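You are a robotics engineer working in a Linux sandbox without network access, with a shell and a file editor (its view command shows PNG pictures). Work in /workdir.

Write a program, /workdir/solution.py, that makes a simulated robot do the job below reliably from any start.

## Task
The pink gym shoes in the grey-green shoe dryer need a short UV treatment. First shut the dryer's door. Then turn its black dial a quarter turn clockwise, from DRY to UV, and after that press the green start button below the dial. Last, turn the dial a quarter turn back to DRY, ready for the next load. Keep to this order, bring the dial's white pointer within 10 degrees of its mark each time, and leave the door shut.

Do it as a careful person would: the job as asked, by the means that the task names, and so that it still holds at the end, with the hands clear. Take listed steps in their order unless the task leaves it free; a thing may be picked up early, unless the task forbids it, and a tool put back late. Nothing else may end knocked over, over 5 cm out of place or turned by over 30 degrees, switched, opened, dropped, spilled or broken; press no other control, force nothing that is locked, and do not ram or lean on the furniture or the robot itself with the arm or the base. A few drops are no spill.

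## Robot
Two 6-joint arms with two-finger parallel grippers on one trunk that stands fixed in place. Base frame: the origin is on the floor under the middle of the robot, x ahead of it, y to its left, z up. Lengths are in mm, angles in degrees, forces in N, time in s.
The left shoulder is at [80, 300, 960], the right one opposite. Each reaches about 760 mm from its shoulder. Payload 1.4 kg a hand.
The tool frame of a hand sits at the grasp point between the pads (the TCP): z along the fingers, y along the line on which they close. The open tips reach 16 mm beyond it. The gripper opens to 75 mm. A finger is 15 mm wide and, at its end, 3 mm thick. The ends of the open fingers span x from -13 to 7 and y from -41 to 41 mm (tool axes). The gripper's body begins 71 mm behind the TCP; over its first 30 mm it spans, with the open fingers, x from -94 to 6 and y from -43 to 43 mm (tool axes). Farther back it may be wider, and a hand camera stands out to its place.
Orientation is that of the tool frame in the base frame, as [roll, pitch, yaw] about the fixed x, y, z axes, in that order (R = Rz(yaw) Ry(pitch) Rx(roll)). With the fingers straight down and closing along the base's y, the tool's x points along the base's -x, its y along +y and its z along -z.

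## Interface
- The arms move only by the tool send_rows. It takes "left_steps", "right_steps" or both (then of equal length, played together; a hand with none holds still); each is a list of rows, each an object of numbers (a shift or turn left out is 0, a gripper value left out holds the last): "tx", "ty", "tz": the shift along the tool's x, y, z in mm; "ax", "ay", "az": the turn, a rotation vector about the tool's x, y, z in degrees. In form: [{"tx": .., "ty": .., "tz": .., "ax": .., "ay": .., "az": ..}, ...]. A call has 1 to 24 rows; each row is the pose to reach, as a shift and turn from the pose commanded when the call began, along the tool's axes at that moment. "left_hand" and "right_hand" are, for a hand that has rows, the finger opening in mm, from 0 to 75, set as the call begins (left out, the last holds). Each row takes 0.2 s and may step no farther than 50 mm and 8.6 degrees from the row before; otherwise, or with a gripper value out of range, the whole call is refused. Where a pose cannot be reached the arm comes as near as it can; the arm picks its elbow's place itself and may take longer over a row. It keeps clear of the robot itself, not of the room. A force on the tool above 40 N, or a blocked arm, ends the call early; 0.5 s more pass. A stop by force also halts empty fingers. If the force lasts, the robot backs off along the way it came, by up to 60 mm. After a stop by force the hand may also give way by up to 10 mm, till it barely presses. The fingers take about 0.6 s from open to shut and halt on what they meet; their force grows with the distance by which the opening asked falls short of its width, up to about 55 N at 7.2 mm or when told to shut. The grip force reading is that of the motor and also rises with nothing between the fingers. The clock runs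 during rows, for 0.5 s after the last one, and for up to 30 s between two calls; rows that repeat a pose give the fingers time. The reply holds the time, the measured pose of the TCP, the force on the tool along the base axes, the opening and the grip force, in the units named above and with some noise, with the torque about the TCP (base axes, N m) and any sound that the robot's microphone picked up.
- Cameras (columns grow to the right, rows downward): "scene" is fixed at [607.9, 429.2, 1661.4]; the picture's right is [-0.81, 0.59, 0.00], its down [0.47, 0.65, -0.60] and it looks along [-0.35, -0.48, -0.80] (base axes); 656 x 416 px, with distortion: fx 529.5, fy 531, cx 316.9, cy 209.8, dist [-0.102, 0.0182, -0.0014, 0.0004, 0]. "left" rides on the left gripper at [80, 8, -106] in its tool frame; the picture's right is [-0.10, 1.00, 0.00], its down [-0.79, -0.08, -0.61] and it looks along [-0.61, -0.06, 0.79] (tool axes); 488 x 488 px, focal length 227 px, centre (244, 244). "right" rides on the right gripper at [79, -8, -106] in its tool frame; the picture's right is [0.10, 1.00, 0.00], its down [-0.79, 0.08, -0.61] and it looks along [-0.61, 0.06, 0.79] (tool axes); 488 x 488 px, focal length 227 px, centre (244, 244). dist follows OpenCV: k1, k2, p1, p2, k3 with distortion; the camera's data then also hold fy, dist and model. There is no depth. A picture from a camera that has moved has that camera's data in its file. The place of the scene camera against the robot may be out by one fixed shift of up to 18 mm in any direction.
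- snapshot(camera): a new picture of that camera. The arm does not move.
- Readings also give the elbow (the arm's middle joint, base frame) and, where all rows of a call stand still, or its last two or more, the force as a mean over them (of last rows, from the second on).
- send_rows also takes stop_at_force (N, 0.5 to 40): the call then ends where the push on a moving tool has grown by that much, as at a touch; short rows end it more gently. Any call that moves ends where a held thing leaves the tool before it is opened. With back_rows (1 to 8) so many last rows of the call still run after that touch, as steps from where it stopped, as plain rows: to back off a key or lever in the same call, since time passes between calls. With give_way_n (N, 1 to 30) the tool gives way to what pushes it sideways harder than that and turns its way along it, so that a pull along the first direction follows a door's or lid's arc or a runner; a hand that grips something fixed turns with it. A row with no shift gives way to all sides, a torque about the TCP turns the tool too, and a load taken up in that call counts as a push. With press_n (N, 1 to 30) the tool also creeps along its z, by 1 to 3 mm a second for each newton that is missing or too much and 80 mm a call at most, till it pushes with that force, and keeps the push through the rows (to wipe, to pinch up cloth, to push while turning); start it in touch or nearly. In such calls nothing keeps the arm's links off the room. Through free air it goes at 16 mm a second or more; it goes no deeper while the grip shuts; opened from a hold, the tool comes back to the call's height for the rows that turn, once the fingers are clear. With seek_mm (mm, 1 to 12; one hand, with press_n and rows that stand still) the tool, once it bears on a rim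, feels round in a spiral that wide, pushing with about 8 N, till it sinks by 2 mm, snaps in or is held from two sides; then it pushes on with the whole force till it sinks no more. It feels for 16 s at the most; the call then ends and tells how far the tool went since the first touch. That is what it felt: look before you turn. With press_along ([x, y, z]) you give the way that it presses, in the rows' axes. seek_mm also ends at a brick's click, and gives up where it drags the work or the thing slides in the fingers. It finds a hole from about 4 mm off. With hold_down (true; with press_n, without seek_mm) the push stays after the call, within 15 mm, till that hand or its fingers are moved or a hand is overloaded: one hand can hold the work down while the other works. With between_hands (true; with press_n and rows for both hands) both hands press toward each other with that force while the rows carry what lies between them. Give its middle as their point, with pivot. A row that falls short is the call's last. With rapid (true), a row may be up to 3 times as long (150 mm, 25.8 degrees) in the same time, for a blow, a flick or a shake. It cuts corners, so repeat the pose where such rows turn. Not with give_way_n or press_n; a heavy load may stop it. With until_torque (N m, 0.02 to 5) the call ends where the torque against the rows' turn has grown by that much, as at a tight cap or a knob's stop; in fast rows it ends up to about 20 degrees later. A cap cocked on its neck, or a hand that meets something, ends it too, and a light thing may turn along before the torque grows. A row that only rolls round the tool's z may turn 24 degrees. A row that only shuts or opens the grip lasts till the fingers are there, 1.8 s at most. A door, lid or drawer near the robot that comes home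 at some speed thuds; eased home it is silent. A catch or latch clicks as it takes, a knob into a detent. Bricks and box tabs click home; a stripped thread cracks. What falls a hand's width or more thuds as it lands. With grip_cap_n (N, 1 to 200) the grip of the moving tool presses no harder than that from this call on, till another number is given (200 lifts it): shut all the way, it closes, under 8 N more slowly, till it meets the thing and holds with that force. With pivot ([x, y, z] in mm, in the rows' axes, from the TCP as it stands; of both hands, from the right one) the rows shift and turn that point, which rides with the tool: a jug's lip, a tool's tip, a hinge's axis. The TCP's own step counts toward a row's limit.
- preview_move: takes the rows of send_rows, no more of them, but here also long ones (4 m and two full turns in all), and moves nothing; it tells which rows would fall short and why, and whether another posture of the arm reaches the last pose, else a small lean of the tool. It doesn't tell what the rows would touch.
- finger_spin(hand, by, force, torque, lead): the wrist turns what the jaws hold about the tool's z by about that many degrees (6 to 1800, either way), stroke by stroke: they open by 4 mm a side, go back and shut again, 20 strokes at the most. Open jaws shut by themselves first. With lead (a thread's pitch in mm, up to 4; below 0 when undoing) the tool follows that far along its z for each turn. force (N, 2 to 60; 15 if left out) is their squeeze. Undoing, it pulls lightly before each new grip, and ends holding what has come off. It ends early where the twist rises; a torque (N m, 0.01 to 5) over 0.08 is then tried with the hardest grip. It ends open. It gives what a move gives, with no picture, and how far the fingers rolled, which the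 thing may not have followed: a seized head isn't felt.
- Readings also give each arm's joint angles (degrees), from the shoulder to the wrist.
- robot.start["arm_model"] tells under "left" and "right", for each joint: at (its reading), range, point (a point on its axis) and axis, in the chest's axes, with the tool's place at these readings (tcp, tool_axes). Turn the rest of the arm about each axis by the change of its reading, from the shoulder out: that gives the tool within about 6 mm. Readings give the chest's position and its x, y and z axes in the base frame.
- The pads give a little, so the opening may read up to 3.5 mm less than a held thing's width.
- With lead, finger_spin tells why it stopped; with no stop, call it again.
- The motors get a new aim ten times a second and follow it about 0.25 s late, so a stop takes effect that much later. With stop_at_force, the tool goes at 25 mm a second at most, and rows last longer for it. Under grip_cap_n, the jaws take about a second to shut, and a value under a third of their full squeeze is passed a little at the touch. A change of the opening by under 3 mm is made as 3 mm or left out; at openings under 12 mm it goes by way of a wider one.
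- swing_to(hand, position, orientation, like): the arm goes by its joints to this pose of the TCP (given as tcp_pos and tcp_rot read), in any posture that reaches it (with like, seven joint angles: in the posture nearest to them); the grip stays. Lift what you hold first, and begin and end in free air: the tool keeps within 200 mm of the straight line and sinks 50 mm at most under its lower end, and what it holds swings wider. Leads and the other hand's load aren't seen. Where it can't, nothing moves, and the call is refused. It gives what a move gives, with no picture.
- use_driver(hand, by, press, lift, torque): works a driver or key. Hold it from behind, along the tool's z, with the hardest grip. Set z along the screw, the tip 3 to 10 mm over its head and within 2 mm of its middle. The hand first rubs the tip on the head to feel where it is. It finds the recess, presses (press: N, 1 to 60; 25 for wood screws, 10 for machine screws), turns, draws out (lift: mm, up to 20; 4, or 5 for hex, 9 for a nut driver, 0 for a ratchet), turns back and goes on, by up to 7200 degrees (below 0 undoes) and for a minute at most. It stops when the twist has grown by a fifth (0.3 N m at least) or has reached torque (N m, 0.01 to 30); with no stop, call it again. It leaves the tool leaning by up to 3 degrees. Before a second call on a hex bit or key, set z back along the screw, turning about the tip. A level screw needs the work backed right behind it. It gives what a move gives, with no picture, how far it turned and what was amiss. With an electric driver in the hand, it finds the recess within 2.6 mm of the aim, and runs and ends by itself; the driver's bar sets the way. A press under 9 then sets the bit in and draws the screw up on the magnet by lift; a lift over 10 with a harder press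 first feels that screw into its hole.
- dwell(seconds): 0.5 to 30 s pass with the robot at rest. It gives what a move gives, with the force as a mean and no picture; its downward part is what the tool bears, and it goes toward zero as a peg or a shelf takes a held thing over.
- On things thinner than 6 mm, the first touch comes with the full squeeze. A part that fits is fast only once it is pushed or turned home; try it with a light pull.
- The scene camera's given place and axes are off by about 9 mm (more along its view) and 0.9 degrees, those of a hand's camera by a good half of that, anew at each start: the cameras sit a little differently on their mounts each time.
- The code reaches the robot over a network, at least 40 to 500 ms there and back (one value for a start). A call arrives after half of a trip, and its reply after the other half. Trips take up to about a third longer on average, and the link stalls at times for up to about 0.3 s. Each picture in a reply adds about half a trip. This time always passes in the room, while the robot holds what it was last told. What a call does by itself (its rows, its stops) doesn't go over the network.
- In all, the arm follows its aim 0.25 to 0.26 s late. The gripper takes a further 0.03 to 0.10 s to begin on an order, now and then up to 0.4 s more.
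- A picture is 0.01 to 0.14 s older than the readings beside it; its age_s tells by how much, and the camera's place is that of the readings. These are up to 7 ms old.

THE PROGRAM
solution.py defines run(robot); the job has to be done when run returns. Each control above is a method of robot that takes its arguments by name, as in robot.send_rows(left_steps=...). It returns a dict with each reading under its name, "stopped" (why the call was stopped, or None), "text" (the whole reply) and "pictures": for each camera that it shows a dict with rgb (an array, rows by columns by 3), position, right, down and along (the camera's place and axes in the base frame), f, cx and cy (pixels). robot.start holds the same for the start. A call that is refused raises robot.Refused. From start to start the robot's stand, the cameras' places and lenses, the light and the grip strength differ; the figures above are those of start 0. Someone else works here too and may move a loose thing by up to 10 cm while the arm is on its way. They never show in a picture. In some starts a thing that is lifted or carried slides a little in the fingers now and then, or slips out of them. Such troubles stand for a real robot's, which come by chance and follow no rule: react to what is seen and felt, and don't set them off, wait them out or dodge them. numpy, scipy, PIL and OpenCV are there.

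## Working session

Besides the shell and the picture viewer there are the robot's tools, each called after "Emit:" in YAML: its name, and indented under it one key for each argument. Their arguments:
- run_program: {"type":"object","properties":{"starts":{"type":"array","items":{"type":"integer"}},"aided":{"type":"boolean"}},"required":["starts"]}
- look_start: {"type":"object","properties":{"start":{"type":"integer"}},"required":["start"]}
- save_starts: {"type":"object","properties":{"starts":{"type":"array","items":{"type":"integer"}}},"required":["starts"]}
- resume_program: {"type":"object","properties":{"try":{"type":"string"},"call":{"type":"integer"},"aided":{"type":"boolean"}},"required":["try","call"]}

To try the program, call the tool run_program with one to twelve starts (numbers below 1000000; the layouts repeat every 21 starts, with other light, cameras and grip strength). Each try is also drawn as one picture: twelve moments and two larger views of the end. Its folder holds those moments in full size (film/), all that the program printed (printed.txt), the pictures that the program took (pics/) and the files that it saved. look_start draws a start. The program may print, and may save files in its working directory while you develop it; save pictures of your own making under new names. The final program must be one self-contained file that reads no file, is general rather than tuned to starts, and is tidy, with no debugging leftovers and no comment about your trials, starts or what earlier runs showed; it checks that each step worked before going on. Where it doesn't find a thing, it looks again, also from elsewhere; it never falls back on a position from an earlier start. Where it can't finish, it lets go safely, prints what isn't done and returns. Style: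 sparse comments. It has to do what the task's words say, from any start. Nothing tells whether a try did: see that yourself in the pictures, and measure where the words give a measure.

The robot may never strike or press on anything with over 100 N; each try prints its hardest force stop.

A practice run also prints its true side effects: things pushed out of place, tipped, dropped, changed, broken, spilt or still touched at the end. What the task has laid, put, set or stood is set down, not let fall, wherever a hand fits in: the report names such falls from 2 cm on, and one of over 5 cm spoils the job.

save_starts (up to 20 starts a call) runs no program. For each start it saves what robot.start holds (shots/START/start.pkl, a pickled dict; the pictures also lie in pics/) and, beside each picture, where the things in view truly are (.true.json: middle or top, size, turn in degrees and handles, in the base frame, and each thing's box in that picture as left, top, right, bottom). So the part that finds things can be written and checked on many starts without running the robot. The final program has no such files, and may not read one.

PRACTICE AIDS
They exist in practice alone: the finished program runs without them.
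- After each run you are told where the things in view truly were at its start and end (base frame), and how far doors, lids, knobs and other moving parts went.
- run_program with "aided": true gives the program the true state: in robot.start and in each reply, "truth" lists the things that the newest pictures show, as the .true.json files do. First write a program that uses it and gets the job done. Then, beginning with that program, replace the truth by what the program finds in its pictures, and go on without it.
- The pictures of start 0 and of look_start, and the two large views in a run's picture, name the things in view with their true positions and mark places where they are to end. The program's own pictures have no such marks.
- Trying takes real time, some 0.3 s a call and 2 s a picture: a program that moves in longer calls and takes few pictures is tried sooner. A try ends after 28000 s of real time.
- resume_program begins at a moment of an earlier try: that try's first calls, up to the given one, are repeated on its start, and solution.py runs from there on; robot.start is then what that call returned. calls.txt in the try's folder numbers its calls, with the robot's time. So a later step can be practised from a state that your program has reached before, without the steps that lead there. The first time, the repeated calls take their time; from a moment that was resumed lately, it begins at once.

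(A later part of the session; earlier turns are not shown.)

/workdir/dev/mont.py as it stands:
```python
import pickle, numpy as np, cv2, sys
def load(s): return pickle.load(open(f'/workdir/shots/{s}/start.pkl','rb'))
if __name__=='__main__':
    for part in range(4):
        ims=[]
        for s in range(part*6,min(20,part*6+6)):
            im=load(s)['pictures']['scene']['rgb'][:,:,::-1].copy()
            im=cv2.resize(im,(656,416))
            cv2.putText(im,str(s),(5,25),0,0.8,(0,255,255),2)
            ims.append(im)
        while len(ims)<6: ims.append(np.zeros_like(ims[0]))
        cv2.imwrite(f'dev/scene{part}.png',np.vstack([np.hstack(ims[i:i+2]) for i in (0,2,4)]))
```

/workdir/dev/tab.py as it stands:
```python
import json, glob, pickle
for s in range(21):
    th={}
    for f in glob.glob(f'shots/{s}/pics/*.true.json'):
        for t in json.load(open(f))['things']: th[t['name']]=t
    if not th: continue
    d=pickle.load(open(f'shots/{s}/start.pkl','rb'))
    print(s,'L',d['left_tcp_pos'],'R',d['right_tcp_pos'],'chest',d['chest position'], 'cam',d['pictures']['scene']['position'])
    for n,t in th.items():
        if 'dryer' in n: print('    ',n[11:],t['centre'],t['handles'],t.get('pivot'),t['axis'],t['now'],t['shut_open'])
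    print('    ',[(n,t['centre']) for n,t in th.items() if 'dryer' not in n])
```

View /workdir/dev/scene2.png

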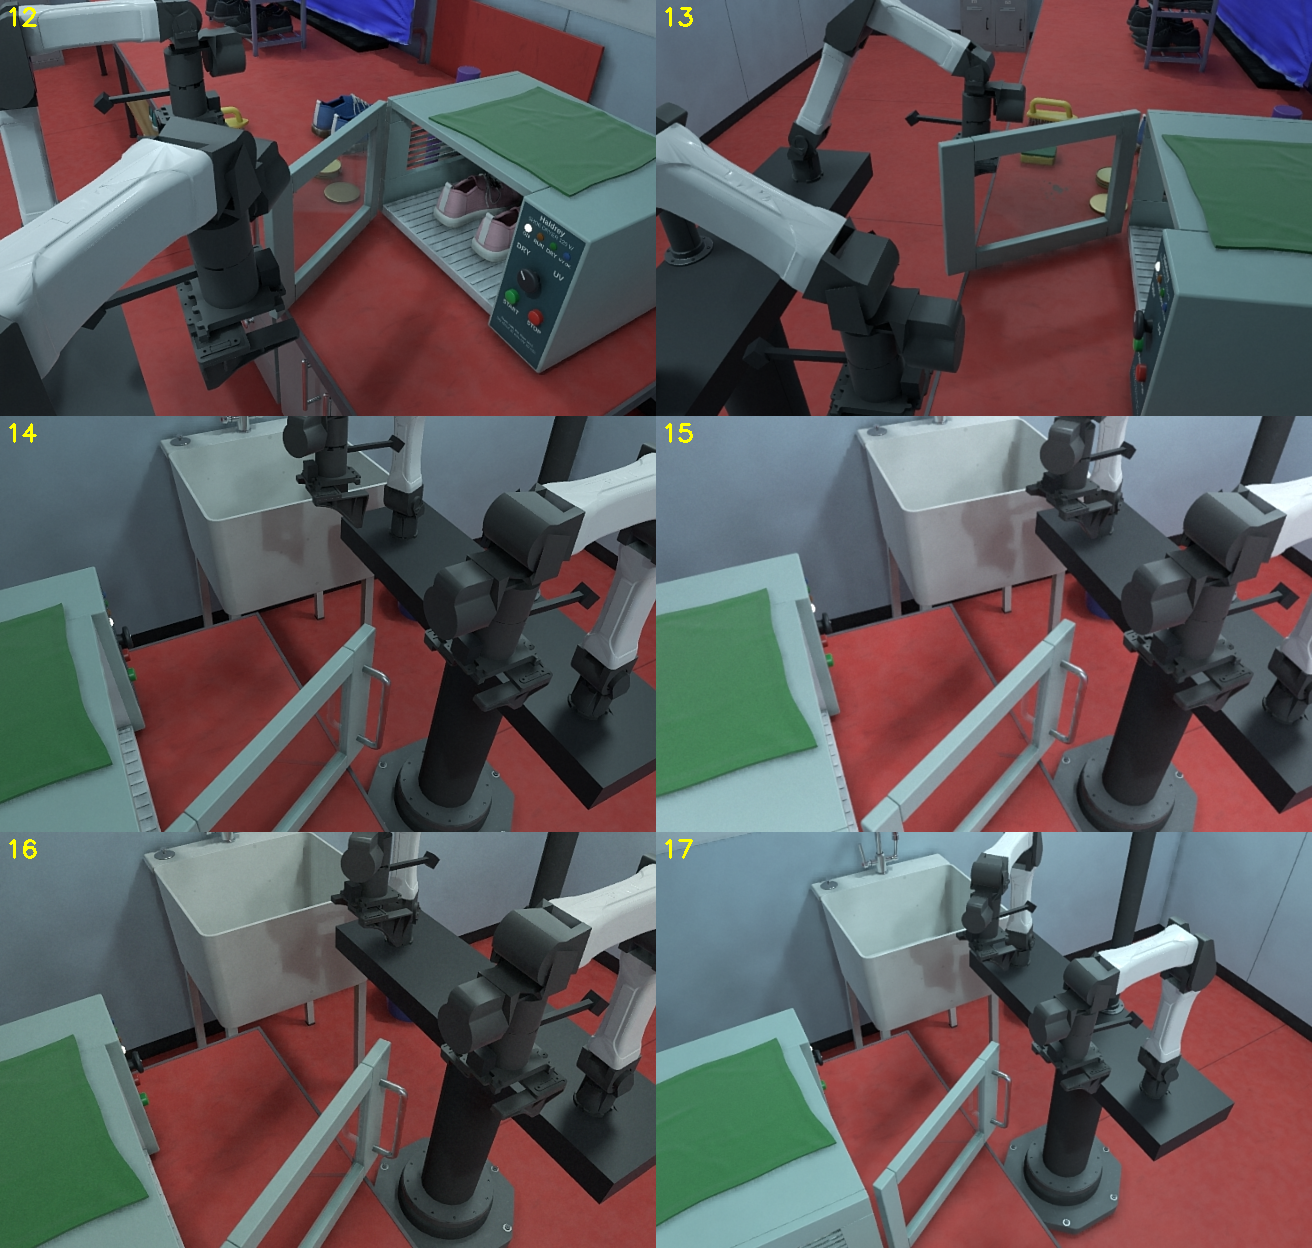

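```bash
cd /workdir; cat > dev/mont2.py <<'E'
import pickle, numpy as np, cv2, sys
from mont import load
ims=[]
for s in (1,2,5,7,9,12):
    for c in ('right','left'):
        p=load(s)['pictures'][c]
        im=p['rgb'][::-1,::-1,::-1].copy()
        print(s,c,im.shape,p['f'],p.get('dist'))
        im=cv2.resize(im,(400,400))
        cv2.putText(im,f'{s} {c}',(5,25),0,0.8,(0,255,255),2)
        ims.append(im)
cv2.imwrite('dev/hands.png',np.vstack([np.hstack(ims[i:i+4]) for i in (0,4,8)]))
for s in range(20):
    d=load(s)
    print(s,[(c,p['rgb'].shape[:2],p['f']) for c,p in d['pictures'].items()], d['left_tcp_rot'], d['right_tcp_rot'])
E
python3 dev/mont2.py
```

```text
1 right (488, 488, 3) 227.1 None
1 left (488, 488, 3) 227.1 None
2 right (488, 488, 3) 227.1 None
2 left (488, 488, 3) 227.1 None
5 right (488, 488, 3) 227.1 None
5 left (488, 488, 3) 227.1 None
7 right (488, 488, 3) 227.1 None
7 left (488, 488, 3) 227.1 None
9 right (488, 488, 3) 227.1 None
9 left (488, 488, 3) 227.1 None
12 right (488, 488, 3) 227.1 None
12 left (488, 488, 3) 227.1 None
0 [('scene', (416, 656), 529.5), ('right', (488, 488), 227.1), ('left', (488, 488), 227.1)] [-179.8, -0.1, 179.7] [179.6, 0.1, -179.9]
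1 [('scene', (416, 656), 529.5), ('right', (488, 488), 227.1), ('left', (488, 488), 227.1)] [179.6, 0.2, 179.5] [179.6, -0.2, -179.8]
2 [('scene', (416, 656), 529.5), ('right', (488, 488), 227.1), ('left', (488, 488), 227.1)] [-179.6, 0.0, 179.5] [179.8, 0.5, 180.0]
3 [('scene', (416, 656), 529.5), ('right', (488, 488), 227.1), ('left', (488, 488), 227.1)] [179.6, 0.3, 179.5] [179.3, 0.5, -180.0]
4 [('scene', (416, 656), 529.5), ('right', (488, 488), 227.1), ('left', (488, 488), 227.1)] [179.9, 0.1, 179.9] [-179.9, -0.8, -179.7]
5 [('scene', (416, 656), 529.5), ('right', (488, 488), 227.1), ('left', (488, 488), 227.1)] [-179.8, 0.0, 180.0] [179.6, -0.8, -180.0]
6 [('scene', (416, 656), 529.5), ('right', (488, 488), 227.1), ('left', (488, 488), 227.1)] [179.7, 0.1, 180.0] [179.5, 0.2, -179.9]
7 [('scene', (416, 656), 529.5), ('right', (488, 488), 227.1), ('left', (488, 488), 227.1)] [-179.6, -0.1, 180.0] [179.6, 0.9, -180.0]
8 [('scene', (416, 656), 529.5), ('right', (488, 488), 227.1), ('left', (488, 488), 227.1)] [-179.6, 0.3, 179.6] [179.6, -0.2, -179.8]
9 [('scene', (416, 656), 529.5), ('right', (488, 488), 227.1), ('left', (488, 488), 227.1)] [179.4, 0.1, -179.9] [-180.0, 0.4, -180.0]
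10 [('scene', (416, 656), 529.5), ('right', (488, 488), 227.1), ('left', (488, 488), 227.1)] [-179.9, 0.4, 179.9] [179.7, 0.1, 179.9]
11 [('scene', (416, 656), 529.5), ('right', (488, 488), 227.1), ('left', (488, 488), 227.1)] [179.6, -0.2, -180.0] [179.4, 0.2, 179.9]
12 [('scene', (416, 656), 529.5), ('right', (488, 488), 227.1), ('left', (488, 488), 227.1)] [179.6, 0.2, 179.5] [-179.7, -0.7, -179.6]
13 [('scene', (416, 656), 529.5), ('right', (488, 488), 227.1), ('left', (488, 488), 227.1)] [-179.7, 0.6, 179.8] [-179.6, 0.2, 180.0]
14 [('scene', (416, 656), 529.5), ('right', (488, 488), 227.1), ('left', (488, 488), 227.1)] [179.7, 0.1, 179.4] [-179.8, 0.1, -179.7]
15 [('scene', (416, 656), 529.5), ('right', (488, 488), 227.1), ('left', (488, 488), 227.1)] [179.7, 0.1, 179.4] [-179.9, 0.5, -179.9]
16 [('scene', (416, 656), 529.5), ('right', (488, 488), 227.1), ('left', (488, 488), 227.1)] [179.7, 0.3, 179.5] [-179.8, -0.7, -179.6]
17 [('scene', (416, 656), 529.5), ('right', (488, 488), 227.1), ('left', (488, 488), 227.1)] [-179.7, -0.2, 179.4] [-180.0, 0.2, -179.8]
18 [('scene', (416, 656), 529.5), ('right', (488, 488), 227.1), ('left', (488, 488), 227.1)] [179.5, -0.1, -179.8] [-179.7, 0.3, -179.8]
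19 [('scene', (416, 656), 529.5), ('right', (488, 488), 227.1), ('left', (488, 488), 227.1)] [-180.0, 0.0, -179.7] [179.6, 1.1, -180.0]
```

View /workdir/dev/hands.png

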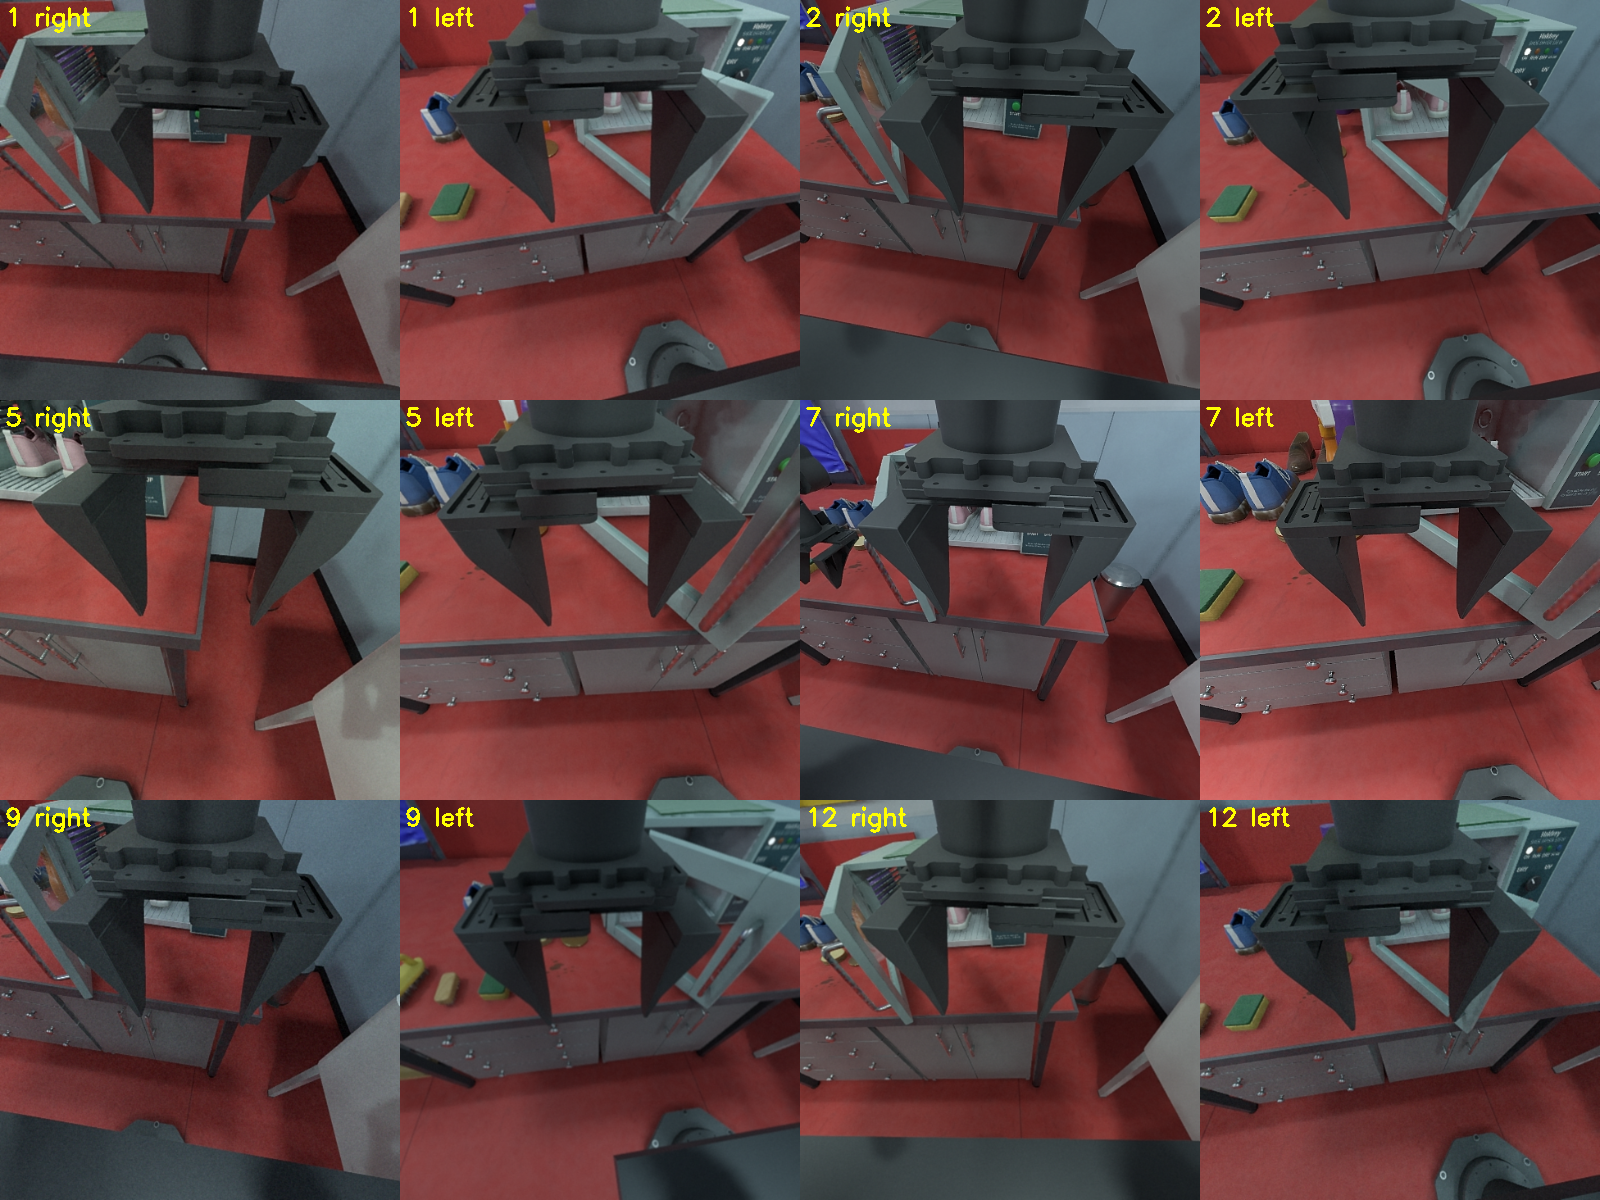

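Emit:
save_starts:
  starts: [20,21,22,23,24,25,26,27,28,29,30,31,32,33,34,35,36,37,38,39]

```text
shots/20: start.pkl, pics/000_scene.true.json, pics/000_right.true.json, pics/000_left.true.json
shots/21: start.pkl, pics/000_scene.true.json, pics/000_right.true.json, pics/000_left.true.json
shots/22: start.pkl, pics/000_scene.true.json, pics/000_right.true.json, pics/000_left.true.json
shots/23: start.pkl, pics/000_scene.true.json, pics/000_right.true.json, pics/000_left.true.json
shots/24: start.pkl, pics/000_scene.true.json, pics/000_right.true.json, pics/000_left.true.json
shots/25: start.pkl, pics/000_scene.true.json, pics/000_right.true.json, pics/000_left.true.json
shots/26: start.pkl, pics/000_scene.true.json, pics/000_right.true.json, pics/000_left.true.json
shots/27: start.pkl, pics/000_scene.true.json, pics/000_right.true.json, pics/000_left.true.json
shots/28: start.pkl, pics/000_scene.true.json, pics/000_right.true.json, pics/000_left.true.json
shots/29: start.pkl, pics/000_scene.true.json, pics/000_right.true.json, pics/000_left.true.json
shots/30: start.pkl, pics/000_scene.true.json, pics/000_right.true.json, pics/000_left.true.json
shots/31: start.pkl, pics/000_scene.true.json, pics/000_right.true.json, pics/000_left.true.json
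shots/32: start.pkl, pics/000_scene.true.json, pics/000_right.true.json, pics/000_left.true.json
shots/33: start.pkl, pics/000_scene.true.json, pics/000_right.true.json, pics/000_left.true.json
shots/34: start.pkl, pics/000_scene.true.json, pics/000_right.true.json, pics/000_left.true.json
shots/35: start.pkl, pics/000_scene.true.json, pics/000_right.true.json, pics/000_left.true.json
shots/36: start.pkl, pics/000_scene.true.json, pics/000_right.true.json, pics/000_left.true.json
shots/37: start.pkl, pics/000_scene.true.json, pics/000_right.true.json, pics/000_left.true.json
shots/38: start.pkl, pics/000_scene.true.json, pics/000_right.true.json, pics/000_left.true.json
shots/39: start.pkl, pics/000_scene.true.json, pics/000_right.true.json, pics/000_left.true.json
```

```bash
cd /workdir; cat > dev/kin.py <<'E'
import numpy as np, pickle
from scipy.spatial.transform import Rotation as Rot
from scipy.optimize import least_squares
st=pickle.load(open('/workdir/shots/0/start.pkl','rb'))
def fk(hand,q,pts=False,st=st):
    m=st['arm_model'][hand]
    R=np.eye(3); t=np.zeros(3); P=[]
    for i in range(7):
        p=np.array(m['point'][i]); a=np.array(m['axis'][i])
        P.append(R@p+t+[0,0,960])
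        if np.linalg.norm(a)<.5: continue
        Ri=Rot.from_rotvec(a/np.linalg.norm(a)*np.radians(q[i]-m['at'][i])).as_matrix()
        t=R@(p-Ri@p)+t; R=R@Ri
    out=R@np.array(m['tcp'])+t+[0,0,960], R@np.array(m['tool_axes']).T
    return (*out,np.array(P)) if pts else out
def ik(hand,p,R,q0=None):
    m=st['arm_model'][hand]; idx=[0,1,3,4,5,6]
    lo=np.array(m['range'])[idx,0]; hi=np.array(m['range'])[idx,1]
    q0=np.array(m['at'] if q0 is None else q0)
    def f(x):
        q=np.zeros(7); q[idx]=x
        pp,RR=fk(hand,q)
        return np.r_[pp-p,200*Rot.from_matrix(RR@R.T).as_rotvec()]
    r=least_squares(f,np.clip(q0[idx],lo+.1,hi-.1),bounds=(lo,hi))
    q=np.zeros(7); q[idx]=r.x
    return q,np.linalg.norm(r.fun)
def aim(yaw=0,dip=0,roll=0):
    B=np.array([[0,0,1],[0,1,0],[-1,0,0.]])
    return Rot.from_euler('ZY',[yaw,dip],degrees=True).as_matrix()@B@Rot.from_euler('z',roll,degrees=True).as_matrix()
if __name__=='__main__':
    np.set_printoptions(precision=1,suppress=True,linewidth=150)
    print(aim(0,90))
    for p in ([593,-175,924],[743,-125,924],[743,-175,924]):
        for roll in (-90,-45,0,45,90):
            print(p,roll,*ik('right',np.array(p),aim(0,0,roll)))
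    for p in ([596,-148,860],[746,-98,860]):
        for dip in (0,15,30): print(p,dip,*ik('right',np.array(p),aim(0,dip,0)))
    for p in ([300,-200,1030],[400,-200,1000],[450,-175,950],[400,-175,950]):
        for dip in (0,20,37,50): print(p,dip,*ik('right',np.array(p),aim(0,dip,0)))
E
python3 dev/kin.py
```

```text
[[-1.  0.  0.]
 [ 0.  1.  0.]
 [-0.  0. -1.]]
[593, -175, 924] -90 [ 24.7  45.5   0.  119.5 -75.  114.7 -90. ] 3.9182087305054627e-13
[593, -175, 924] -45 [ 23.1  38.8   0.  121.5 -70.3 113.1 -45. ] 2.983776514613105e-11
[593, -175, 924] 0 [ 18.8  34.9   0.  124.5 -69.5 108.8  -0. ] 6.720216135624439e-13
[593, -175, 924] 45 [ 14.4  36.4   0.  126.9 -73.3 104.4  45. ] 2.2340454540580903e-13
[593, -175, 924] 90 [ 12.5  42.6   0.  127.1 -79.7 102.5  90. ] 3.7724768389662097e-13
[743, -125, 924] -90 [ 23.   70.2   0.   63.4 -43.6 113.  -90. ] 5.366387524486737e-13
[743, -125, 924] -45 [ 21.8  64.8   0.   66.7 -41.5 111.8 -45. ] 2.330318316871692e-13
[743, -125, 924] 0 [ 18.7  60.7   0.   71.8 -42.5 108.7  -0. ] 6.012241250940106e-14
[743, -125, 924] 45 [ 15.6  60.4   0.   75.9 -46.2 105.6  45. ] 3.1799201991337535e-13
[743, -125, 924] 90 [ 14.2  64.    0.   76.7 -50.7 104.2  90. ] 6.706312185191593e-12
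[743, -175, 924] -90 [ 18.1  66.2   0.   72.  -48.2 108.1 -90. ] 5.467302121598246e-13
[743, -175, 924] -45 [ 16.8  61.1   0.   74.4 -45.5 106.8 -45. ] 4.3927139704564114e-13
[743, -175, 924] 0 [ 13.6  57.7   0.   77.9 -45.6 103.6  -0. ] 3.2307034524570825e-13
[743, -175, 924] 45 [ 10.3  58.1   0.   80.5 -48.6 100.3  45. ] 2.7880929755337984e-13
[743, -175, 924] 90 [  8.9  62.1   0.   80.8 -52.9  98.9  90. ] 3.3490057193273884e-11
[596, -148, 860] 0 [ 22.4  49.1   0.  119.8 -78.9 112.4  -0. ] 3.222465464942417e-13
[596, -148, 860] 15 [ 21.5  39.5   0.  115.9 -49.3 110.7   5.8] 5.040978825139881e-13
[596, -148, 860] 30 [ 20.2  36.4   0.  104.4 -19.3 107.4  10.4] 1.1110831696743637e-11
[746, -98, 860] 0 [ 21.2  72.2   0.   64.3 -46.5 111.2  -0. ] 4.0666425878159776e-13
[746, -98, 860] 15 [ 20.6  68.9   0.   55.5 -18.5 109.9   5.6] 1.7324850614874344e-12
[746, -98, 860] 30 [ 19.7  83.5   0.   13.8  23.8 106.9  10. ] 2.3299520103235847
[300, -200, 1030] 0 [ 53.6 -56.5   0.  167.5 -21.  143.7  -0. ] 4.166320086177896e-12
[300, -200, 1030] 20 [ 45.4 -48.    0.  145.9  19.5 132.   19.1] 2.2633662661430546e-13
[300, -200, 1030] 37 [ 36.8 -36.1   0.  130.1  39.3 118.6  24.3] 8.629730057753158e-14
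[300, -200, 1030] 50 [ 31.  -26.1   0.  118.7  51.6 109.3  24.7] 5.054959866915395e-13
[400, -200, 1000] 0 [ 29.9 -18.4   0.  163.4 -55.1 120.   -0. ] 1.3907628712169996e-12
[400, -200, 1000] 20 [ 26.7 -23.9   0.  145.   -8.9 115.    9.8] 2.643914356477061e-13
[400, -200, 1000] 37 [ 23.2 -16.1   0.  127.1  18.4 108.3  14.4] 1.863074442642905e-13
[400, -200, 1000] 50 [ 20.6  -7.2   0.  112.7  36.3 103.   16. ] 3.9513486548541326e-13
[450, -175, 950] 0 [ 29.2  10.7   0.  156.4 -77.1 119.2  -0. ] 1.9097693809776028e-13
[450, -175, 950] 20 [ 26.7  -3.2   0.  142.7 -27.3 115.    9.8] 2.605029297573227e-13
[450, -175, 950] 37 [ 23.8  -0.5   0.  125.5   4.4 108.8  14.9] 6.803034573072502e-13
[450, -175, 950] 50 [ 21.5   6.4   0.  110.7  24.9 103.7  16.8] 5.9685523468628216e-12
[400, -175, 950] 0 [ 35.8   3.3   0.  165.9 -79.2 125.8  -0. ] 1.3110135301950136e-12
[400, -175, 950] 20 [ 32.2 -14.    0.  151.1 -23.8 120.   12.1] 2.151496144638416e-12
[400, -175, 950] 37 [ 28.2 -10.6   0.  134.3   6.8 112.1  17.9] 1.7945726101277407e-12
[400, -175, 950] 50 [ 25.1  -3.3   0.  120.6  25.5 105.8  19.7] 1.4202318014147742e-11
```

```bash
cd /workdir; sed -i 's/range(21)/range(20,40)/' dev/tab.py; python3 dev/tab.py | grep -v button | grep -v "^     \[" | cut -c1-150 | head -70; cat > solution.py <<'E'
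import numpy as np, pickle
from scipy.spatial.transform import Rotation as Rot

def aim(yaw=0,dip=0,roll=0):
    B=np.array([[0,0,1],[0,1,0],[-1,0,0.]])
    return Rot.from_euler('ZY',[yaw,dip],degrees=True).as_matrix()@B@Rot.from_euler('z',roll,degrees=True).as_matrix()
def pose(r,h):
    return np.array(r[h+'_tcp_pos']),Rot.from_euler('xyz',r[h+'_tcp_rot'],degrees=True).as_matrix()
def run(robot):
    log=[]
    r=robot.start
    truth={t['name']:t for t in r['truth']}
    print(r['truth'])
    d=np.array(truth['shoe dryer programme dial']['pivot'])
    def move(h,p,R,grip=None):
        nonlocal r
        p0,R0=pose(r,h)
        dp=R0.T@(p-p0); rv=Rot.from_matrix(R0.T@R).as_rotvec(degrees=True)
        n=int(max(2,np.ceil(np.linalg.norm(dp)/25),np.ceil(np.linalg.norm(rv)/6)))
        rows=[dict(zip(('tx','ty','tz','ax','ay','az'),map(float,np.r_[dp,rv]*min(1,(i+1)/n)))) for i in range(n+1)]
        kw={h+'_steps':rows}
        if grip is not None: kw[h+'_hand']=grip
        r=robot.send_rows(**kw)
        print('want',p.round(1),Rot.from_matrix(R).as_euler('xyz',degrees=True).round(1)); print(r['text'],list(r['pictures']))
        s=robot.snapshot(camera=h)
        print('SNAP',s['text'],list(s))
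        log.append(s)
    move('right',np.array([340,-200,1030.]),aim(0,45))
    move('right',np.array([360,-200,1000.]),aim(0,20))
    move('right',d+[-200,0,20],aim(0,15))
    move('right',d+[-130,0,0],aim(0,15))
    move('right',d+[-80,0,0],aim(0,0))
    move('right',d+[-50,0,0],aim(0,0))
    move('right',d+[-80,0,0],aim(0,0,-45),0)
    move('right',d+[-80,0,0],aim(0,0,45),40)
    move('right',d+[-80,0,40],aim(0,30,0),75)
    pickle.dump(log,open('log.pkl','wb'))
E
```

```text
20 L [271.5, 450.8, 1031.3] R [238.2, -131.9, 1034.0] chest [-0.2, 0.2, 959.9] cam [ 182.  -326.  1646.3]
     door [577.0, 233.0, 896.0] [[412.0, 194.0, 896.0]] [758.0, 348.0, 752.0] [0.0, 0.0, -1.0] 60.0 [0.0, 115.0]
     programme dial [743.0, -125.0, 924.0] [[739.0, -125.0, 924.0]] [757.0, -125.0, 924.0] [1.0, 0.0, 0.0] 0.0 [0.0, 90.0]
21 L [302.8, 299.8, 1032.3] R [276.4, -186.3, 1033.7] chest [0.0, 0.0, 960.0] cam [ 369.5  752.8 1939.5]
     door [427.0, 183.0, 896.0] [[262.0, 144.0, 896.0]] [608.0, 298.0, 752.0] [0.0, 0.0, -1.0] 60.0 [0.0, 115.0]
     programme dial [593.0, -175.0, 924.0] [[589.0, -175.0, 924.0]] [607.0, -175.0, 924.0] [1.0, 0.0, 0.0] 0.0 [0.0, 90.0]
22 L [306.6, 300.2, 1031.8] R [281.6, -179.5, 1032.9] chest [-0.1, -0.2, 960.1] cam [ 283.5 -569.1 1499.4]
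     door [577.0, 183.0, 896.0] [[412.0, 144.0, 896.0]] [758.0, 298.0, 752.0] [0.0, 0.0, -1.0] 60.0 [0.0, 115.0]
     programme dial [743.0, -175.0, 924.0] [[739.0, -175.0, 924.0]] [757.0, -175.0, 924.0] [1.0, 0.0, 0.0] 0.0 [0.0, 90.0]
23 L [305.6, 300.0, 1033.4] R [242.2, -130.4, 1036.4] chest [-0.0, 0.0, 960.0] cam [ 602.8  861.7 1846. ]
     door [577.0, 233.0, 896.0] [[412.0, 194.0, 896.0]] [758.0, 348.0, 752.0] [0.0, 0.0, -1.0] 60.0 [0.0, 115.0]
     programme dial [743.0, -125.0, 924.0] [[739.0, -125.0, 924.0]] [757.0, -125.0, 924.0] [1.0, 0.0, 0.0] 0.0 [0.0, 90.0]
24 L [306.5, 299.8, 1032.2] R [281.3, -179.4, 1033.5] chest [0.1, 0.0, 960.2] cam [ 183.5 -398.9 1674.9]
     door [427.0, 183.0, 896.0] [[262.0, 144.0, 896.0]] [608.0, 298.0, 752.0] [0.0, 0.0, -1.0] 60.0 [0.0, 115.0]
     programme dial [593.0, -175.0, 924.0] [[589.0, -175.0, 924.0]] [607.0, -175.0, 924.0] [1.0, 0.0, 0.0] 0.0 [0.0, 90.0]
25 L [306.3, 298.7, 1032.9] R [277.9, -183.0, 1033.2] chest [0.0, -0.0, 960.0] cam [ 720.5  694.7 1450.1]
     door [577.0, 183.0, 896.0] [[412.0, 144.0, 896.0]] [758.0, 298.0, 752.0] [0.0, 0.0, -1.0] 60.0 [0.0, 115.0]
     programme dial [743.0, -175.0, 924.0] [[739.0, -175.0, 924.0]] [757.0, -175.0, 924.0] [1.0, 0.0, 0.0] 0.0 [0.0, 90.0]
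26 L [270.7, 451.3, 1029.4] R [283.0, -173.9, 1032.5] chest [-0.0, 0.1, 960.0] cam [ 344.8 -392.9 1642.5]
     door [577.0, 233.0, 896.0] [[412.0, 194.0, 896.0]] [758.0, 348.0, 752.0] [0.0, 0.0, -1.0] 60.0 [0.0, 115.0]
     programme dial [743.0, -125.0, 924.0] [[739.0, -125.0, 924.0]] [757.0, -125.0, 924.0] [1.0, 0.0, 0.0] 0.0 [0.0, 90.0]
27 L [306.0, 300.2, 1032.4] R [279.3, -183.5, 1033.5] chest [0.1, 0.0, 960.0] cam [ 526.7  596.3 1578.3]
     door [427.0, 183.0, 896.0] [[262.0, 144.0, 896.0]] [608.0, 298.0, 752.0] [0.0, 0.0, -1.0] 60.0 [0.0, 115.0]
     programme dial [593.0, -175.0, 924.0] [[589.0, -175.0, 924.0]] [607.0, -175.0, 924.0] [1.0, 0.0, 0.0] 0.0 [0.0, 90.0]
28 L [305.4, 300.7, 1032.9] R [243.5, -123.9, 1032.6] chest [-0.0, -0.0, 959.8] cam [ 823.7  379.6 1671.5]
     door [577.0, 183.0, 896.0] [[412.0, 144.0, 896.0]] [758.0, 298.0, 752.0] [0.0, 0.0, -1.0] 60.0 [0.0, 115.0]
     programme dial [743.0, -175.0, 924.0] [[739.0, -175.0, 924.0]] [757.0, -175.0, 924.0] [1.0, 0.0, 0.0] 0.0 [0.0, 90.0]
29 L [271.2, 450.1, 1031.8] R [242.2, -123.6, 1033.6] chest [0.1, -0.2, 960.0] cam [ 605.   795.9 1551. ]
     door [577.0, 233.0, 896.0] [[412.0, 194.0, 896.0]] [758.0, 348.0, 752.0] [0.0, 0.0, -1.0] 60.0 [0.0, 115.0]
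     programme dial [743.0, -125.0, 924.0] [[739.0, -125.0, 924.0]] [757.0, -125.0, 924.0] [1.0, 0.0, 0.0] 0.0 [0.0, 90.0]
30 L [306.5, 300.2, 1033.4] R [291.6, -168.5, 1035.3] chest [0.0, 0.1, 959.9] cam [ 700.1  485.1 1638.2]
     door [577.0, 233.0, 896.0] [[412.0, 194.0, 896.0]] [758.0, 348.0, 752.0] [0.0, 0.0, -1.0] 60.0 [0.0, 115.0]
     programme dial [743.0, -125.0, 924.0] [[739.0, -125.0, 924.0]] [757.0, -125.0, 924.0] [1.0, 0.0, 0.0] 0.0 [0.0, 90.0]
31 L [398.5, 300.4, 885.9] R [397.4, -302.8, 884.8] chest [0.1, 0.0, 960.0] cam [ 183.2 -438.5 1611.4]
     door [577.0, 233.0, 896.0] [[412.0, 194.0, 896.0]] [758.0, 348.0, 752.0] [0.0, 0.0, -1.0] 60.0 [0.0, 115.0]
     programme dial [743.0, -125.0, 924.0] [[739.0, -125.0, 924.0]] [757.0, -125.0, 924.0] [1.0, 0.0, 0.0] 0.0 [0.0, 90.0]
32 L [305.7, 298.3, 1032.6] R [283.8, -174.4, 1033.2] chest [-0.0, 0.1, 960.1] cam [ 477.9  751.9 1918.8]
     door [577.0, 233.0, 896.0] [[412.0, 194.0, 896.0]] [758.0, 348.0, 752.0] [0.0, 0.0, -1.0] 60.0 [0.0, 115.0]
     programme dial [743.0, -125.0, 924.0] [[739.0, -125.0, 924.0]] [757.0, -125.0, 924.0] [1.0, 0.0, 0.0] 0.0 [0.0, 90.0]
33 L [306.2, 300.1, 1033.1] R [244.1, -120.0, 1034.0] chest [-0.1, -0.0, 960.1] cam [ 745.9  557.7 1598.2]
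     door [577.0, 233.0, 896.0] [[412.0, 194.0, 896.0]] [758.0, 348.0, 752.0] [0.0, 0.0, -1.0] 60.0 [0.0, 115.0]
     programme dial [743.0, -125.0, 924.0] [[739.0, -125.0, 924.0]] [757.0, -125.0, 924.0] [1.0, 0.0, 0.0] 0.0 [0.0, 90.0]
34 L [306.9, 299.6, 1032.8] R [249.2, -113.4, 1032.9] chest [0.0, -0.1, 959.9] cam [ 673.4  627.5 1567.9]
     door [577.0, 233.0, 896.0] [[412.0, 194.0, 896.0]] [758.0, 348.0, 752.0] [0.0, 0.0, -1.0] 60.0 [0.0, 115.0]
     programme dial [743.0, -125.0, 924.0] [[739.0, -125.0, 924.0]] [757.0, -125.0, 924.0] [1.0, 0.0, 0.0] 0.0 [0.0, 90.0]
35 L [305.8, 299.5, 1032.9] R [246.8, -117.7, 1032.0] chest [-0.1, 0.1, 960.1] cam [ 297.9 -362.7 1660.5]
     door [577.0, 233.0, 896.0] [[412.0, 194.0, 896.0]] [758.0, 348.0, 752.0] [0.0, 0.0, -1.0] 60.0 [0.0, 115.0]
     programme dial [743.0, -125.0, 924.0] [[739.0, -125.0, 924.0]] [757.0, -125.0, 924.0] [1.0, 0.0, 0.0] 0.0 [0.0, 90.0]
36 L [271.3, 450.4, 1030.7] R [248.3, -115.7, 1032.7] chest [0.0, 0.2, 960.0] cam [ 836.   562.1 1653.8]
     door [577.0, 233.0, 896.0] [[412.0, 194.0, 896.0]] [758.0, 348.0, 752.0] [0.0, 0.0, -1.0] 60.0 [0.0, 115.0]
     programme dial [743.0, -125.0, 924.0] [[739.0, -125.0, 924.0]] [757.0, -125.0, 924.0] [1.0, 0.0, 0.0] 0.0 [0.0, 90.0]
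37 L [306.3, 300.0, 1032.5] R [241.3, -124.4, 1033.6] chest [0.1, -0.1, 960.1] cam [ 684.8  655.3 1535.5]
     door [577.0, 233.0, 896.0] [[412.0, 194.0, 896.0]] [758.0, 348.0, 752.0] [0.0, 0.0, -1.0] 60.0 [0.0, 115.0]
     programme dial [743.0, -125.0, 924.0] [[739.0, -125.0, 924.0]] [757.0, -125.0, 924.0] [1.0, 0.0, 0.0] 0.0 [0.0, 90.0]
38 L [393.5, 300.7, 890.6] R [397.7, -300.9, 884.7] chest [-0.1, 0.0, 960.1] cam [ 172.4 1069.2 2082.3]
     door [577.0, 233.0, 896.0] [[412.0, 194.0, 896.0]] [758.0, 348.0, 752.0] [0.0, 0.0, -1.0] 60.0 [0.0, 115.0]
     programme dial [743.0, -125.0, 924.0] [[739.0, -125.0, 924.0]] [757.0, -125.0, 924.0] [1.0, 0.0, 0.0] 0.0 [0.0, 90.0]
39 L [306.4, 299.6, 1032.2] R [286.4, -168.6, 1032.3] chest [0.1, -0.0, 959.9] cam [ 815.3  912.5 1694.7]
     door [577.0, 233.0, 896.0] [[412.0, 194.0, 896.0]] [758.0, 348.0, 752.0] [0.0, 0.0, -1.0] 60.0 [0.0, 115.0]
     programme dial [743.0, -125.0, 924.0] [[739.0, -125.0, 924.0]] [757.0, -125.0, 924.0] [1.0, 0.0, 0.0] 0.0 [0.0, 90.0]
```

Emit:
run_program:
  starts: [0]
  aided: true

```text
start 0: the program ran to its end; ended at 20 s after 18 calls; force stops 0; side effects: none; picture: runs/003_start0/film.png
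truly, at the start (base frame, mm): shoe dryer door middle [427.0, 183.0, 896.0], turned to 60.0 degrees (shut 0.0, open 115.0); shoe dryer programme dial middle [593.0, -175.0, 924.0], turned to 0.0 degrees (shut 0.0, open 90.0); shoe dryer start button middle [602.0, -148.0, 860.0], slid to -0.0 (shut 0.0, open 4.0); shoe dryer stop button middle [602.0, -202.0, 860.0], slid to -0.0 (shut 0.0, open 4.0); wax tin lid middle [595.0, 410.0, 744.0], turned -90.0 degrees; sponge middle [410.0, 630.0, 756.0]
truly, at the end (base frame, mm): shoe dryer door middle [427.0, 183.0, 896.0], turned to 60.0 degrees (shut 0.0, open 115.0); shoe dryer programme dial middle [593.0, -175.0, 924.0], turned to 0.0 degrees (shut 0.0, open 90.0); shoe dryer start button middle [602.0, -148.0, 860.0], slid to -0.0 (shut 0.0, open 4.0); shoe dryer stop button middle [602.0, -202.0, 860.0], slid to -0.0 (shut 0.0, open 4.0); microfibre cloth middle [821.0, 19.0, 1043.0], its own corners [[641.0, 174.0, 1043.0], [668.0, -149.0, 1044.0], [990.0, -129.0, 1043.0], [964.0, 193.0, 1045.0]], 100% lying open; gym shoe middle [820.0, 32.0, 830.0], turned 0.0 degrees; wax tin lid middle [595.0, 410.0, 744.0], turned -90.0 degrees; sponge middle [410.0, 630.0, 756.0]
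truly, parts that move: shoe dryer door turns from 0 (shut) to 115 (open) degrees: 60 at the start, 60 to 60 on the way, 60 at the end; shoe dryer programme dial turns from 0 (shut) to 90 (open) degrees: 0 at the start, 0 to 0 on the way, 0 at the end; shoe dryer start button slides from 0 (shut) to 4 (open) mm: -0 at the start, -0 to -0 on the way, -0 at the end; shoe dryer stop button slides from 0 (shut) to 4 (open) mm: -0 at the start, -0 to -0 on the way, -0 at the end
 -90.]
clock: 13.1
left_tcp_pos: [305.2, 298.2, 1032.8]
left_tcp_rot: [-179.8, -0.1, 179.6]
left_force: [-0.1, 0.3, -0.7]
left_torque: [0.05, 0.02, -0.02]
left_finger_gap: 75.0
left_gripper_force: 0.0
left_joint angles: [0.2, 4.9, 0.0, 87.5, 87.8, 89.8, -0.1]
left_elbow: [101.9, 299.9, 1223.0]
right_tcp_pos: [530.6, -177.1, 925.0]
right_tcp_rot: [-90.6, 45.1, -90.0]
right_force: [1.1, -0.3, 2.2]
right_torque: [0.02, 0.09, -0.01]
right_finger_gap: 0.0
right_gripper_force: 41.7
right_joint angles: [26.6, 31.4, 0.0, 136.8, -77.7, 116.2, -44.7]
right_elbow: [200.9, -228.7, 1185.0]
right joints allow a turn about the tool's z of: [130.0, -70.0]
chest position: [-0.0, 0.2, 960.1]
chest axes: [[1.0, 0.0, 0.0], [0.0, 1.0, 0.0], [0.0, 0.0, 1.0]] []
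SNAP taken ['stopped', 'text', 'taken', 'truth', 'pictures']
want [ 527. -175.  924.] [90. 45. 90.]
clock: 17.1
left_tcp_pos: [305.2, 298.2, 1032.8]
left_tcp_rot: [-179.8, -0.1, 179.6]
left_force: [-0.4, -0.2, -0.4]
left_torque: [-0.02, 0.02, -0.03]
left_finger_gap: 75.0
left_gripper_force: 0.1
left_joint angles: [0.2, 4.9, 0.0, 87.5, 87.8, 89.8, -0.1]
left_elbow: [101.9, 299.9, 1223.0]
right_tcp_pos: [527.3, -172.2, 925.0]
right_tcp_rot: [89.7, 45.9, 89.6]
right_force: [1.5, 2.7, 0.5]
right_torque: [-0.05, -0.02, -0.06]
right_finger_gap: 40.0
right_gripper_force: 0.0
right_joint angles: [18.0, 29.3, 0.0, 142.8, -82.3, 108.2, 44.0]
right_elbow: [201.8, -254.2, 1190.0]
right joints allow a turn about the tool's z of: [30.0, -150.0]
chest position: [-0.0, 0.2, 960.1]
chest axes: [[1.0, 0.0, 0.0], [0.0, 1.0, 0.0], [0.0, 0.0, 1.0]] []
SNAP taken ['stopped', 'text', 'taken', 'truth', 'pictures']
want [ 527. -175.  964.] [180.  60. 180.]
clock: 19.8
left_tcp_pos: [305.2, 298.3, 1032.8]
left_tcp_rot: [-179.8, -0.1, 179.6]
left_force: [-0.4, -0.8, 1.0]
left_torque: [0.01, 0.01, 0.03]
left_finger_gap: 75.0
left_gripper_force: 0.1
left_joint angles: [0.2, 4.9, 0.0, 87.5, 87.8, 89.8, -0.1]
left_elbow: [101.9, 299.9, 1223.0]
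right_tcp_pos: [524.8, -177.8, 957.2]
right_tcp_rot: [178.6, 59.6, 178.6]
right_force: [-0.4, 0.0, -0.6]
right_torque: [0.01, -0.03, -0.02]
right_finger_gap: 75.0
right_gripper_force: 0.1
right_joint angles: [19.4, 11.0, 0.0, 116.3, -5.5, 106.5, 10.8]
right_elbow: [126.0, -277.1, 1219.1]
right joints allow a turn about the tool's z of: [110.0, -130.0]
chest position: [-0.0, 0.2, 960.1]
chest axes: [[1.0, 0.0, 0.0], [0.0, 1.0, 0.0], [0.0, 0.0, 1.0]] []
SNAP taken ['stopped', 'text', 'taken', 'truth', 'pictures']
```

```bash
cd /workdir; ls runs/003_start0 runs/003_start0/*/; cat runs/003_start0/calls.txt | cut -c1-200; grep -E "want|right_tcp|right_force|right_joint" runs/003_start0/printed.txt; head -c 2500 runs/003_start0/printed.txt
```

```text
runs/003_start0:
calls.txt
film
film.png
log.pkl
pics
printed.txt
solution.py

runs/003_start0/film/:
00_0s.png
01_0s.png
02_6s.png
03_6s.png
04_6s.png
05_13s.png
06_13s.png
07_20s.png
08_20s.png
09_20s.png
10_20s.png
11_20s.png

runs/003_start0/pics/:
000_left.json
000_left.png
000_right.json
000_right.png
000_scene.json
000_scene.png
002_right.json
002_right.png
004_right.json
004_right.png
007_right.json
007_right.png
009_right.json
009_right.png
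011_right.json
011_right.png
013_right.json
013_right.png
016_right.json
016_right.png
018_right.json
018_right.png
021_right.json
021_right.png
1 2.4 s send_rows
2 2.5 s snapshot
3 4.3 s send_rows
4 4.4 s snapshot
5 6.1 s send_rows
6 6.2 s snapshot
7 7.7 s send_rows
8 7.7 s snapshot
9 9.2 s send_rows
10 9.3 s snapshot
11 10.5 s send_rows
12 10.6 s snapshot
13 13.1 s send_rows
14 13.2 s snapshot
15 17.1 s send_rows
16 17.1 s snapshot
17 19.8 s send_rows
18 19.9 s snapshot
want [ 340. -200. 1030.] [180.  45. 180.]
right_tcp_pos: [339.5, -198.9, 1029.8]
right_tcp_rot: [179.9, 44.3, 179.7]
right_force: [2.7, 0.8, 2.6]
right_joint angles: [27.4, -22.1, 0.0, 118.8, 42.4, 108.9, 20.7]
want [ 360. -200. 1000.] [180.  70. 180.]
right_tcp_pos: [362.0, -201.2, 999.9]
right_tcp_rot: [-179.7, 70.1, -179.8]
right_force: [1.4, -0.1, 1.6]
right_joint angles: [31.7, -33.6, 0.0, 149.5, -2.9, 119.7, 11.8]
want [ 407. -175.  944.] [180.  75. 180.]
right_tcp_pos: [407.5, -174.1, 947.6]
right_tcp_rot: [177.3, 76.0, 177.4]
right_force: [-1.0, -1.5, 3.1]
right_joint angles: [32.4, -9.9, 0.0, 155.7, -39.4, 121.0, 9.3]
want [ 477. -175.  924.] [180.  75. 180.]
right_tcp_pos: [472.0, -175.3, 920.2]
right_tcp_rot: [-178.8, 74.3, -178.8]
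right_force: [-3.9, -1.7, 0.7]
right_joint angles: [25.4, 8.2, 0.0, 145.1, -46.0, 114.3, 7.0]
want [ 527. -175.  924.] [-0. 90.  0.]
right_tcp_pos: [528.4, -173.6, 925.6]
right_tcp_rot: [1.2, 90.0, 1.3]
right_force: [-1.3, 0.3, 1.0]
right_joint angles: [22.7, 27.2, 0.0, 140.0, -77.3, 112.6, 0.0]
want [ 557. -175.  924.] [-0. 90.  0.]
right_tcp_pos: [557.2, -175.2, 926.8]
right_tcp_rot: [16.1, 89.1, 16.0]
right_force: [-2.5, -0.9, 1.6]
right_joint angles: [20.7, 30.8, 0.0, 133.6, -75.3, 110.7, -0.1]
want [ 527. -175.  924.] [-90.  45. -90.]
right_tcp_pos: [530.6, -177.1, 925.0]
right_tcp_rot: [-90.6, 45.1, -90.0]
right_force: [1.1, -0.3, 2.2]
right_joint angles: [26.6, 31.4, 0.0, 136.8, -77.7, 116.2, -44.7]
want [ 527. -175.  924.] [90. 45. 90.]
right_tcp_pos: [527.3, -172.2, 925.0]
right_tcp_rot: [89.7, 45.9, 89.6]
right_force: [1.5, 2.7, 0.5]
right_joint angles: [18.0, 29.3, 0.0, 142.8, -82.3, 108.2, 44.0]
want [ 527. -175.  964.] [180.  60. 180.]
right_tcp_pos: [524.8, -177.8, 957.2]
right_tcp_rot: [178.6, 59.6, 178.6]
right_force: [-0.4, 0.0, -0.6]
right_joint angles: [19.4, 11.0, 0.0, 116.3, -5.5, 106.5, 10.8]
[{'name': 'shoe dryer door', 'centre': [427.0, 183.0, 896.0], 'handles': [[262.0, 144.0, 896.0]], 'moves': 'turns', 'axis': [0.0, 0.0, -1.0], 'pivot': [608.0, 298.0, 752.0], 'now': 60.0, 'shut_open': [0.0, 115.0]}, {'name': 'shoe dryer programme dial', 'centre': [593.0, -175.0, 924.0], 'handles': [[589.0, -175.0, 924.0]], 'moves': 'turns', 'axis': [1.0, 0.0, 0.0], 'pivot': [607.0, -175.0, 924.0], 'now': 0.0, 'shut_open': [0.0, 90.0]}, {'name': 'shoe dryer start button', 'centre': [602.0, -148.0, 860.0], 'handles': [[596.0, -148.0, 860.0]], 'moves': 'slides', 'axis': [1.0, 0.0, 0.0], 'now': -0.0, 'shut_open': [0.0, 4.0]}, {'name': 'shoe dryer stop button', 'centre':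 [602.0, -202.0, 860.0], 'handles': [[596.0, -202.0, 860.0]], 'moves': 'slides', 'axis': [1.0, 0.0, 0.0], 'now': -0.0, 'shut_open': [0.0, 4.0]}, {'name': 'wax tin lid', 'centre': [595.0, 410.0, 744.0], 'size': [94.0, 92.0, 9.0], 'yaw': -90.0, 'tilt': 0, 'foot_top_z': [740.0, 749.0]}, {'name': 'sponge', 'centre': [410.0, 630.0, 756.0], 'corners': [[457.0, 656.0, 743.0], [368.0, 664.0, 743.0], [363.0, 604.0, 743.0], [452.0, 596.0, 757.0]], 'top_z': 772.0}]
want [ 340. -200. 1030.] [180.  45. 180.]
clock: 2.4
left_tcp_pos: [305.2, 298.2, 1032.8]
left_tcp_rot: [-179.8, -0.1, 179.6]
left_force: [0.4, -0.2, -0.4]
left_torque: [-0.01, -0.03, -0.02]
left_finger_gap: 75.0
left_gripper_force: 0.1
left_joint angles: [0.2, 4.9, 0.0, 87.5, 87.8, 89.8, -0.1]
left_elbow: [101.9, 299.9, 1223.0]
right_tcp_pos: [339.5, -198.9, 1029.8]
right_tcp_rot: [179.9, 44.3, 179.7]
right_force: [2.7, 0.8, 2.6]
right_torque: [0.0, 0.05, 0.05]
right_finger_gap: 75.0
right_gripper_force: 0.1
right_joint angles: [27.4, -22.1, 0.0, 118.8, 42.4, 108.9, 20.7]
right_elbow: [-9.9, -336.0, 1204.9]
right joints allow a turn about the tool's z of: [100.0, -150.0]
chest position: [-0.0, 0.2, 960.1]
chest axes: [[1.0, 0.0, 0.0], [0.0, 1.0, 0.0], [0.0, 0.0, 1.0]] []
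SNAP taken ['stopped', 'text', 'taken', 'truth', 'pictures']
want [ 360. -200. 1000.] [180.  70. 180.]
clock: 4.3
left_tcp_pos: [305.2, 298.2, 1032.8]
left_tcp_rot: [-179.8, -0.1, 179.6]
left_force: [-1.4, -0.9, 1.1]
left_torque: [-0.01, -0.02, 0.0]
left_finger_gap: 75.0
left_gripper_force: 0.1
left_joint angles: [0.2, 4.9, 0.0, 87.5, 87.8, 89.8, -0.1]
left_elbow: [101.9, 299.9, 1223.0]
right_tcp_pos: [362.0, -201.2, 999.9]
right_tcp_rot: [-179.7, 70.1, -179.8]
right_force: [1.4, -0.1, 1.6]
right_torque: [0.0, 0.06, 0.02]
right_finger_gap: 75.0
right_gripper_force: 0.0
right_joi
```

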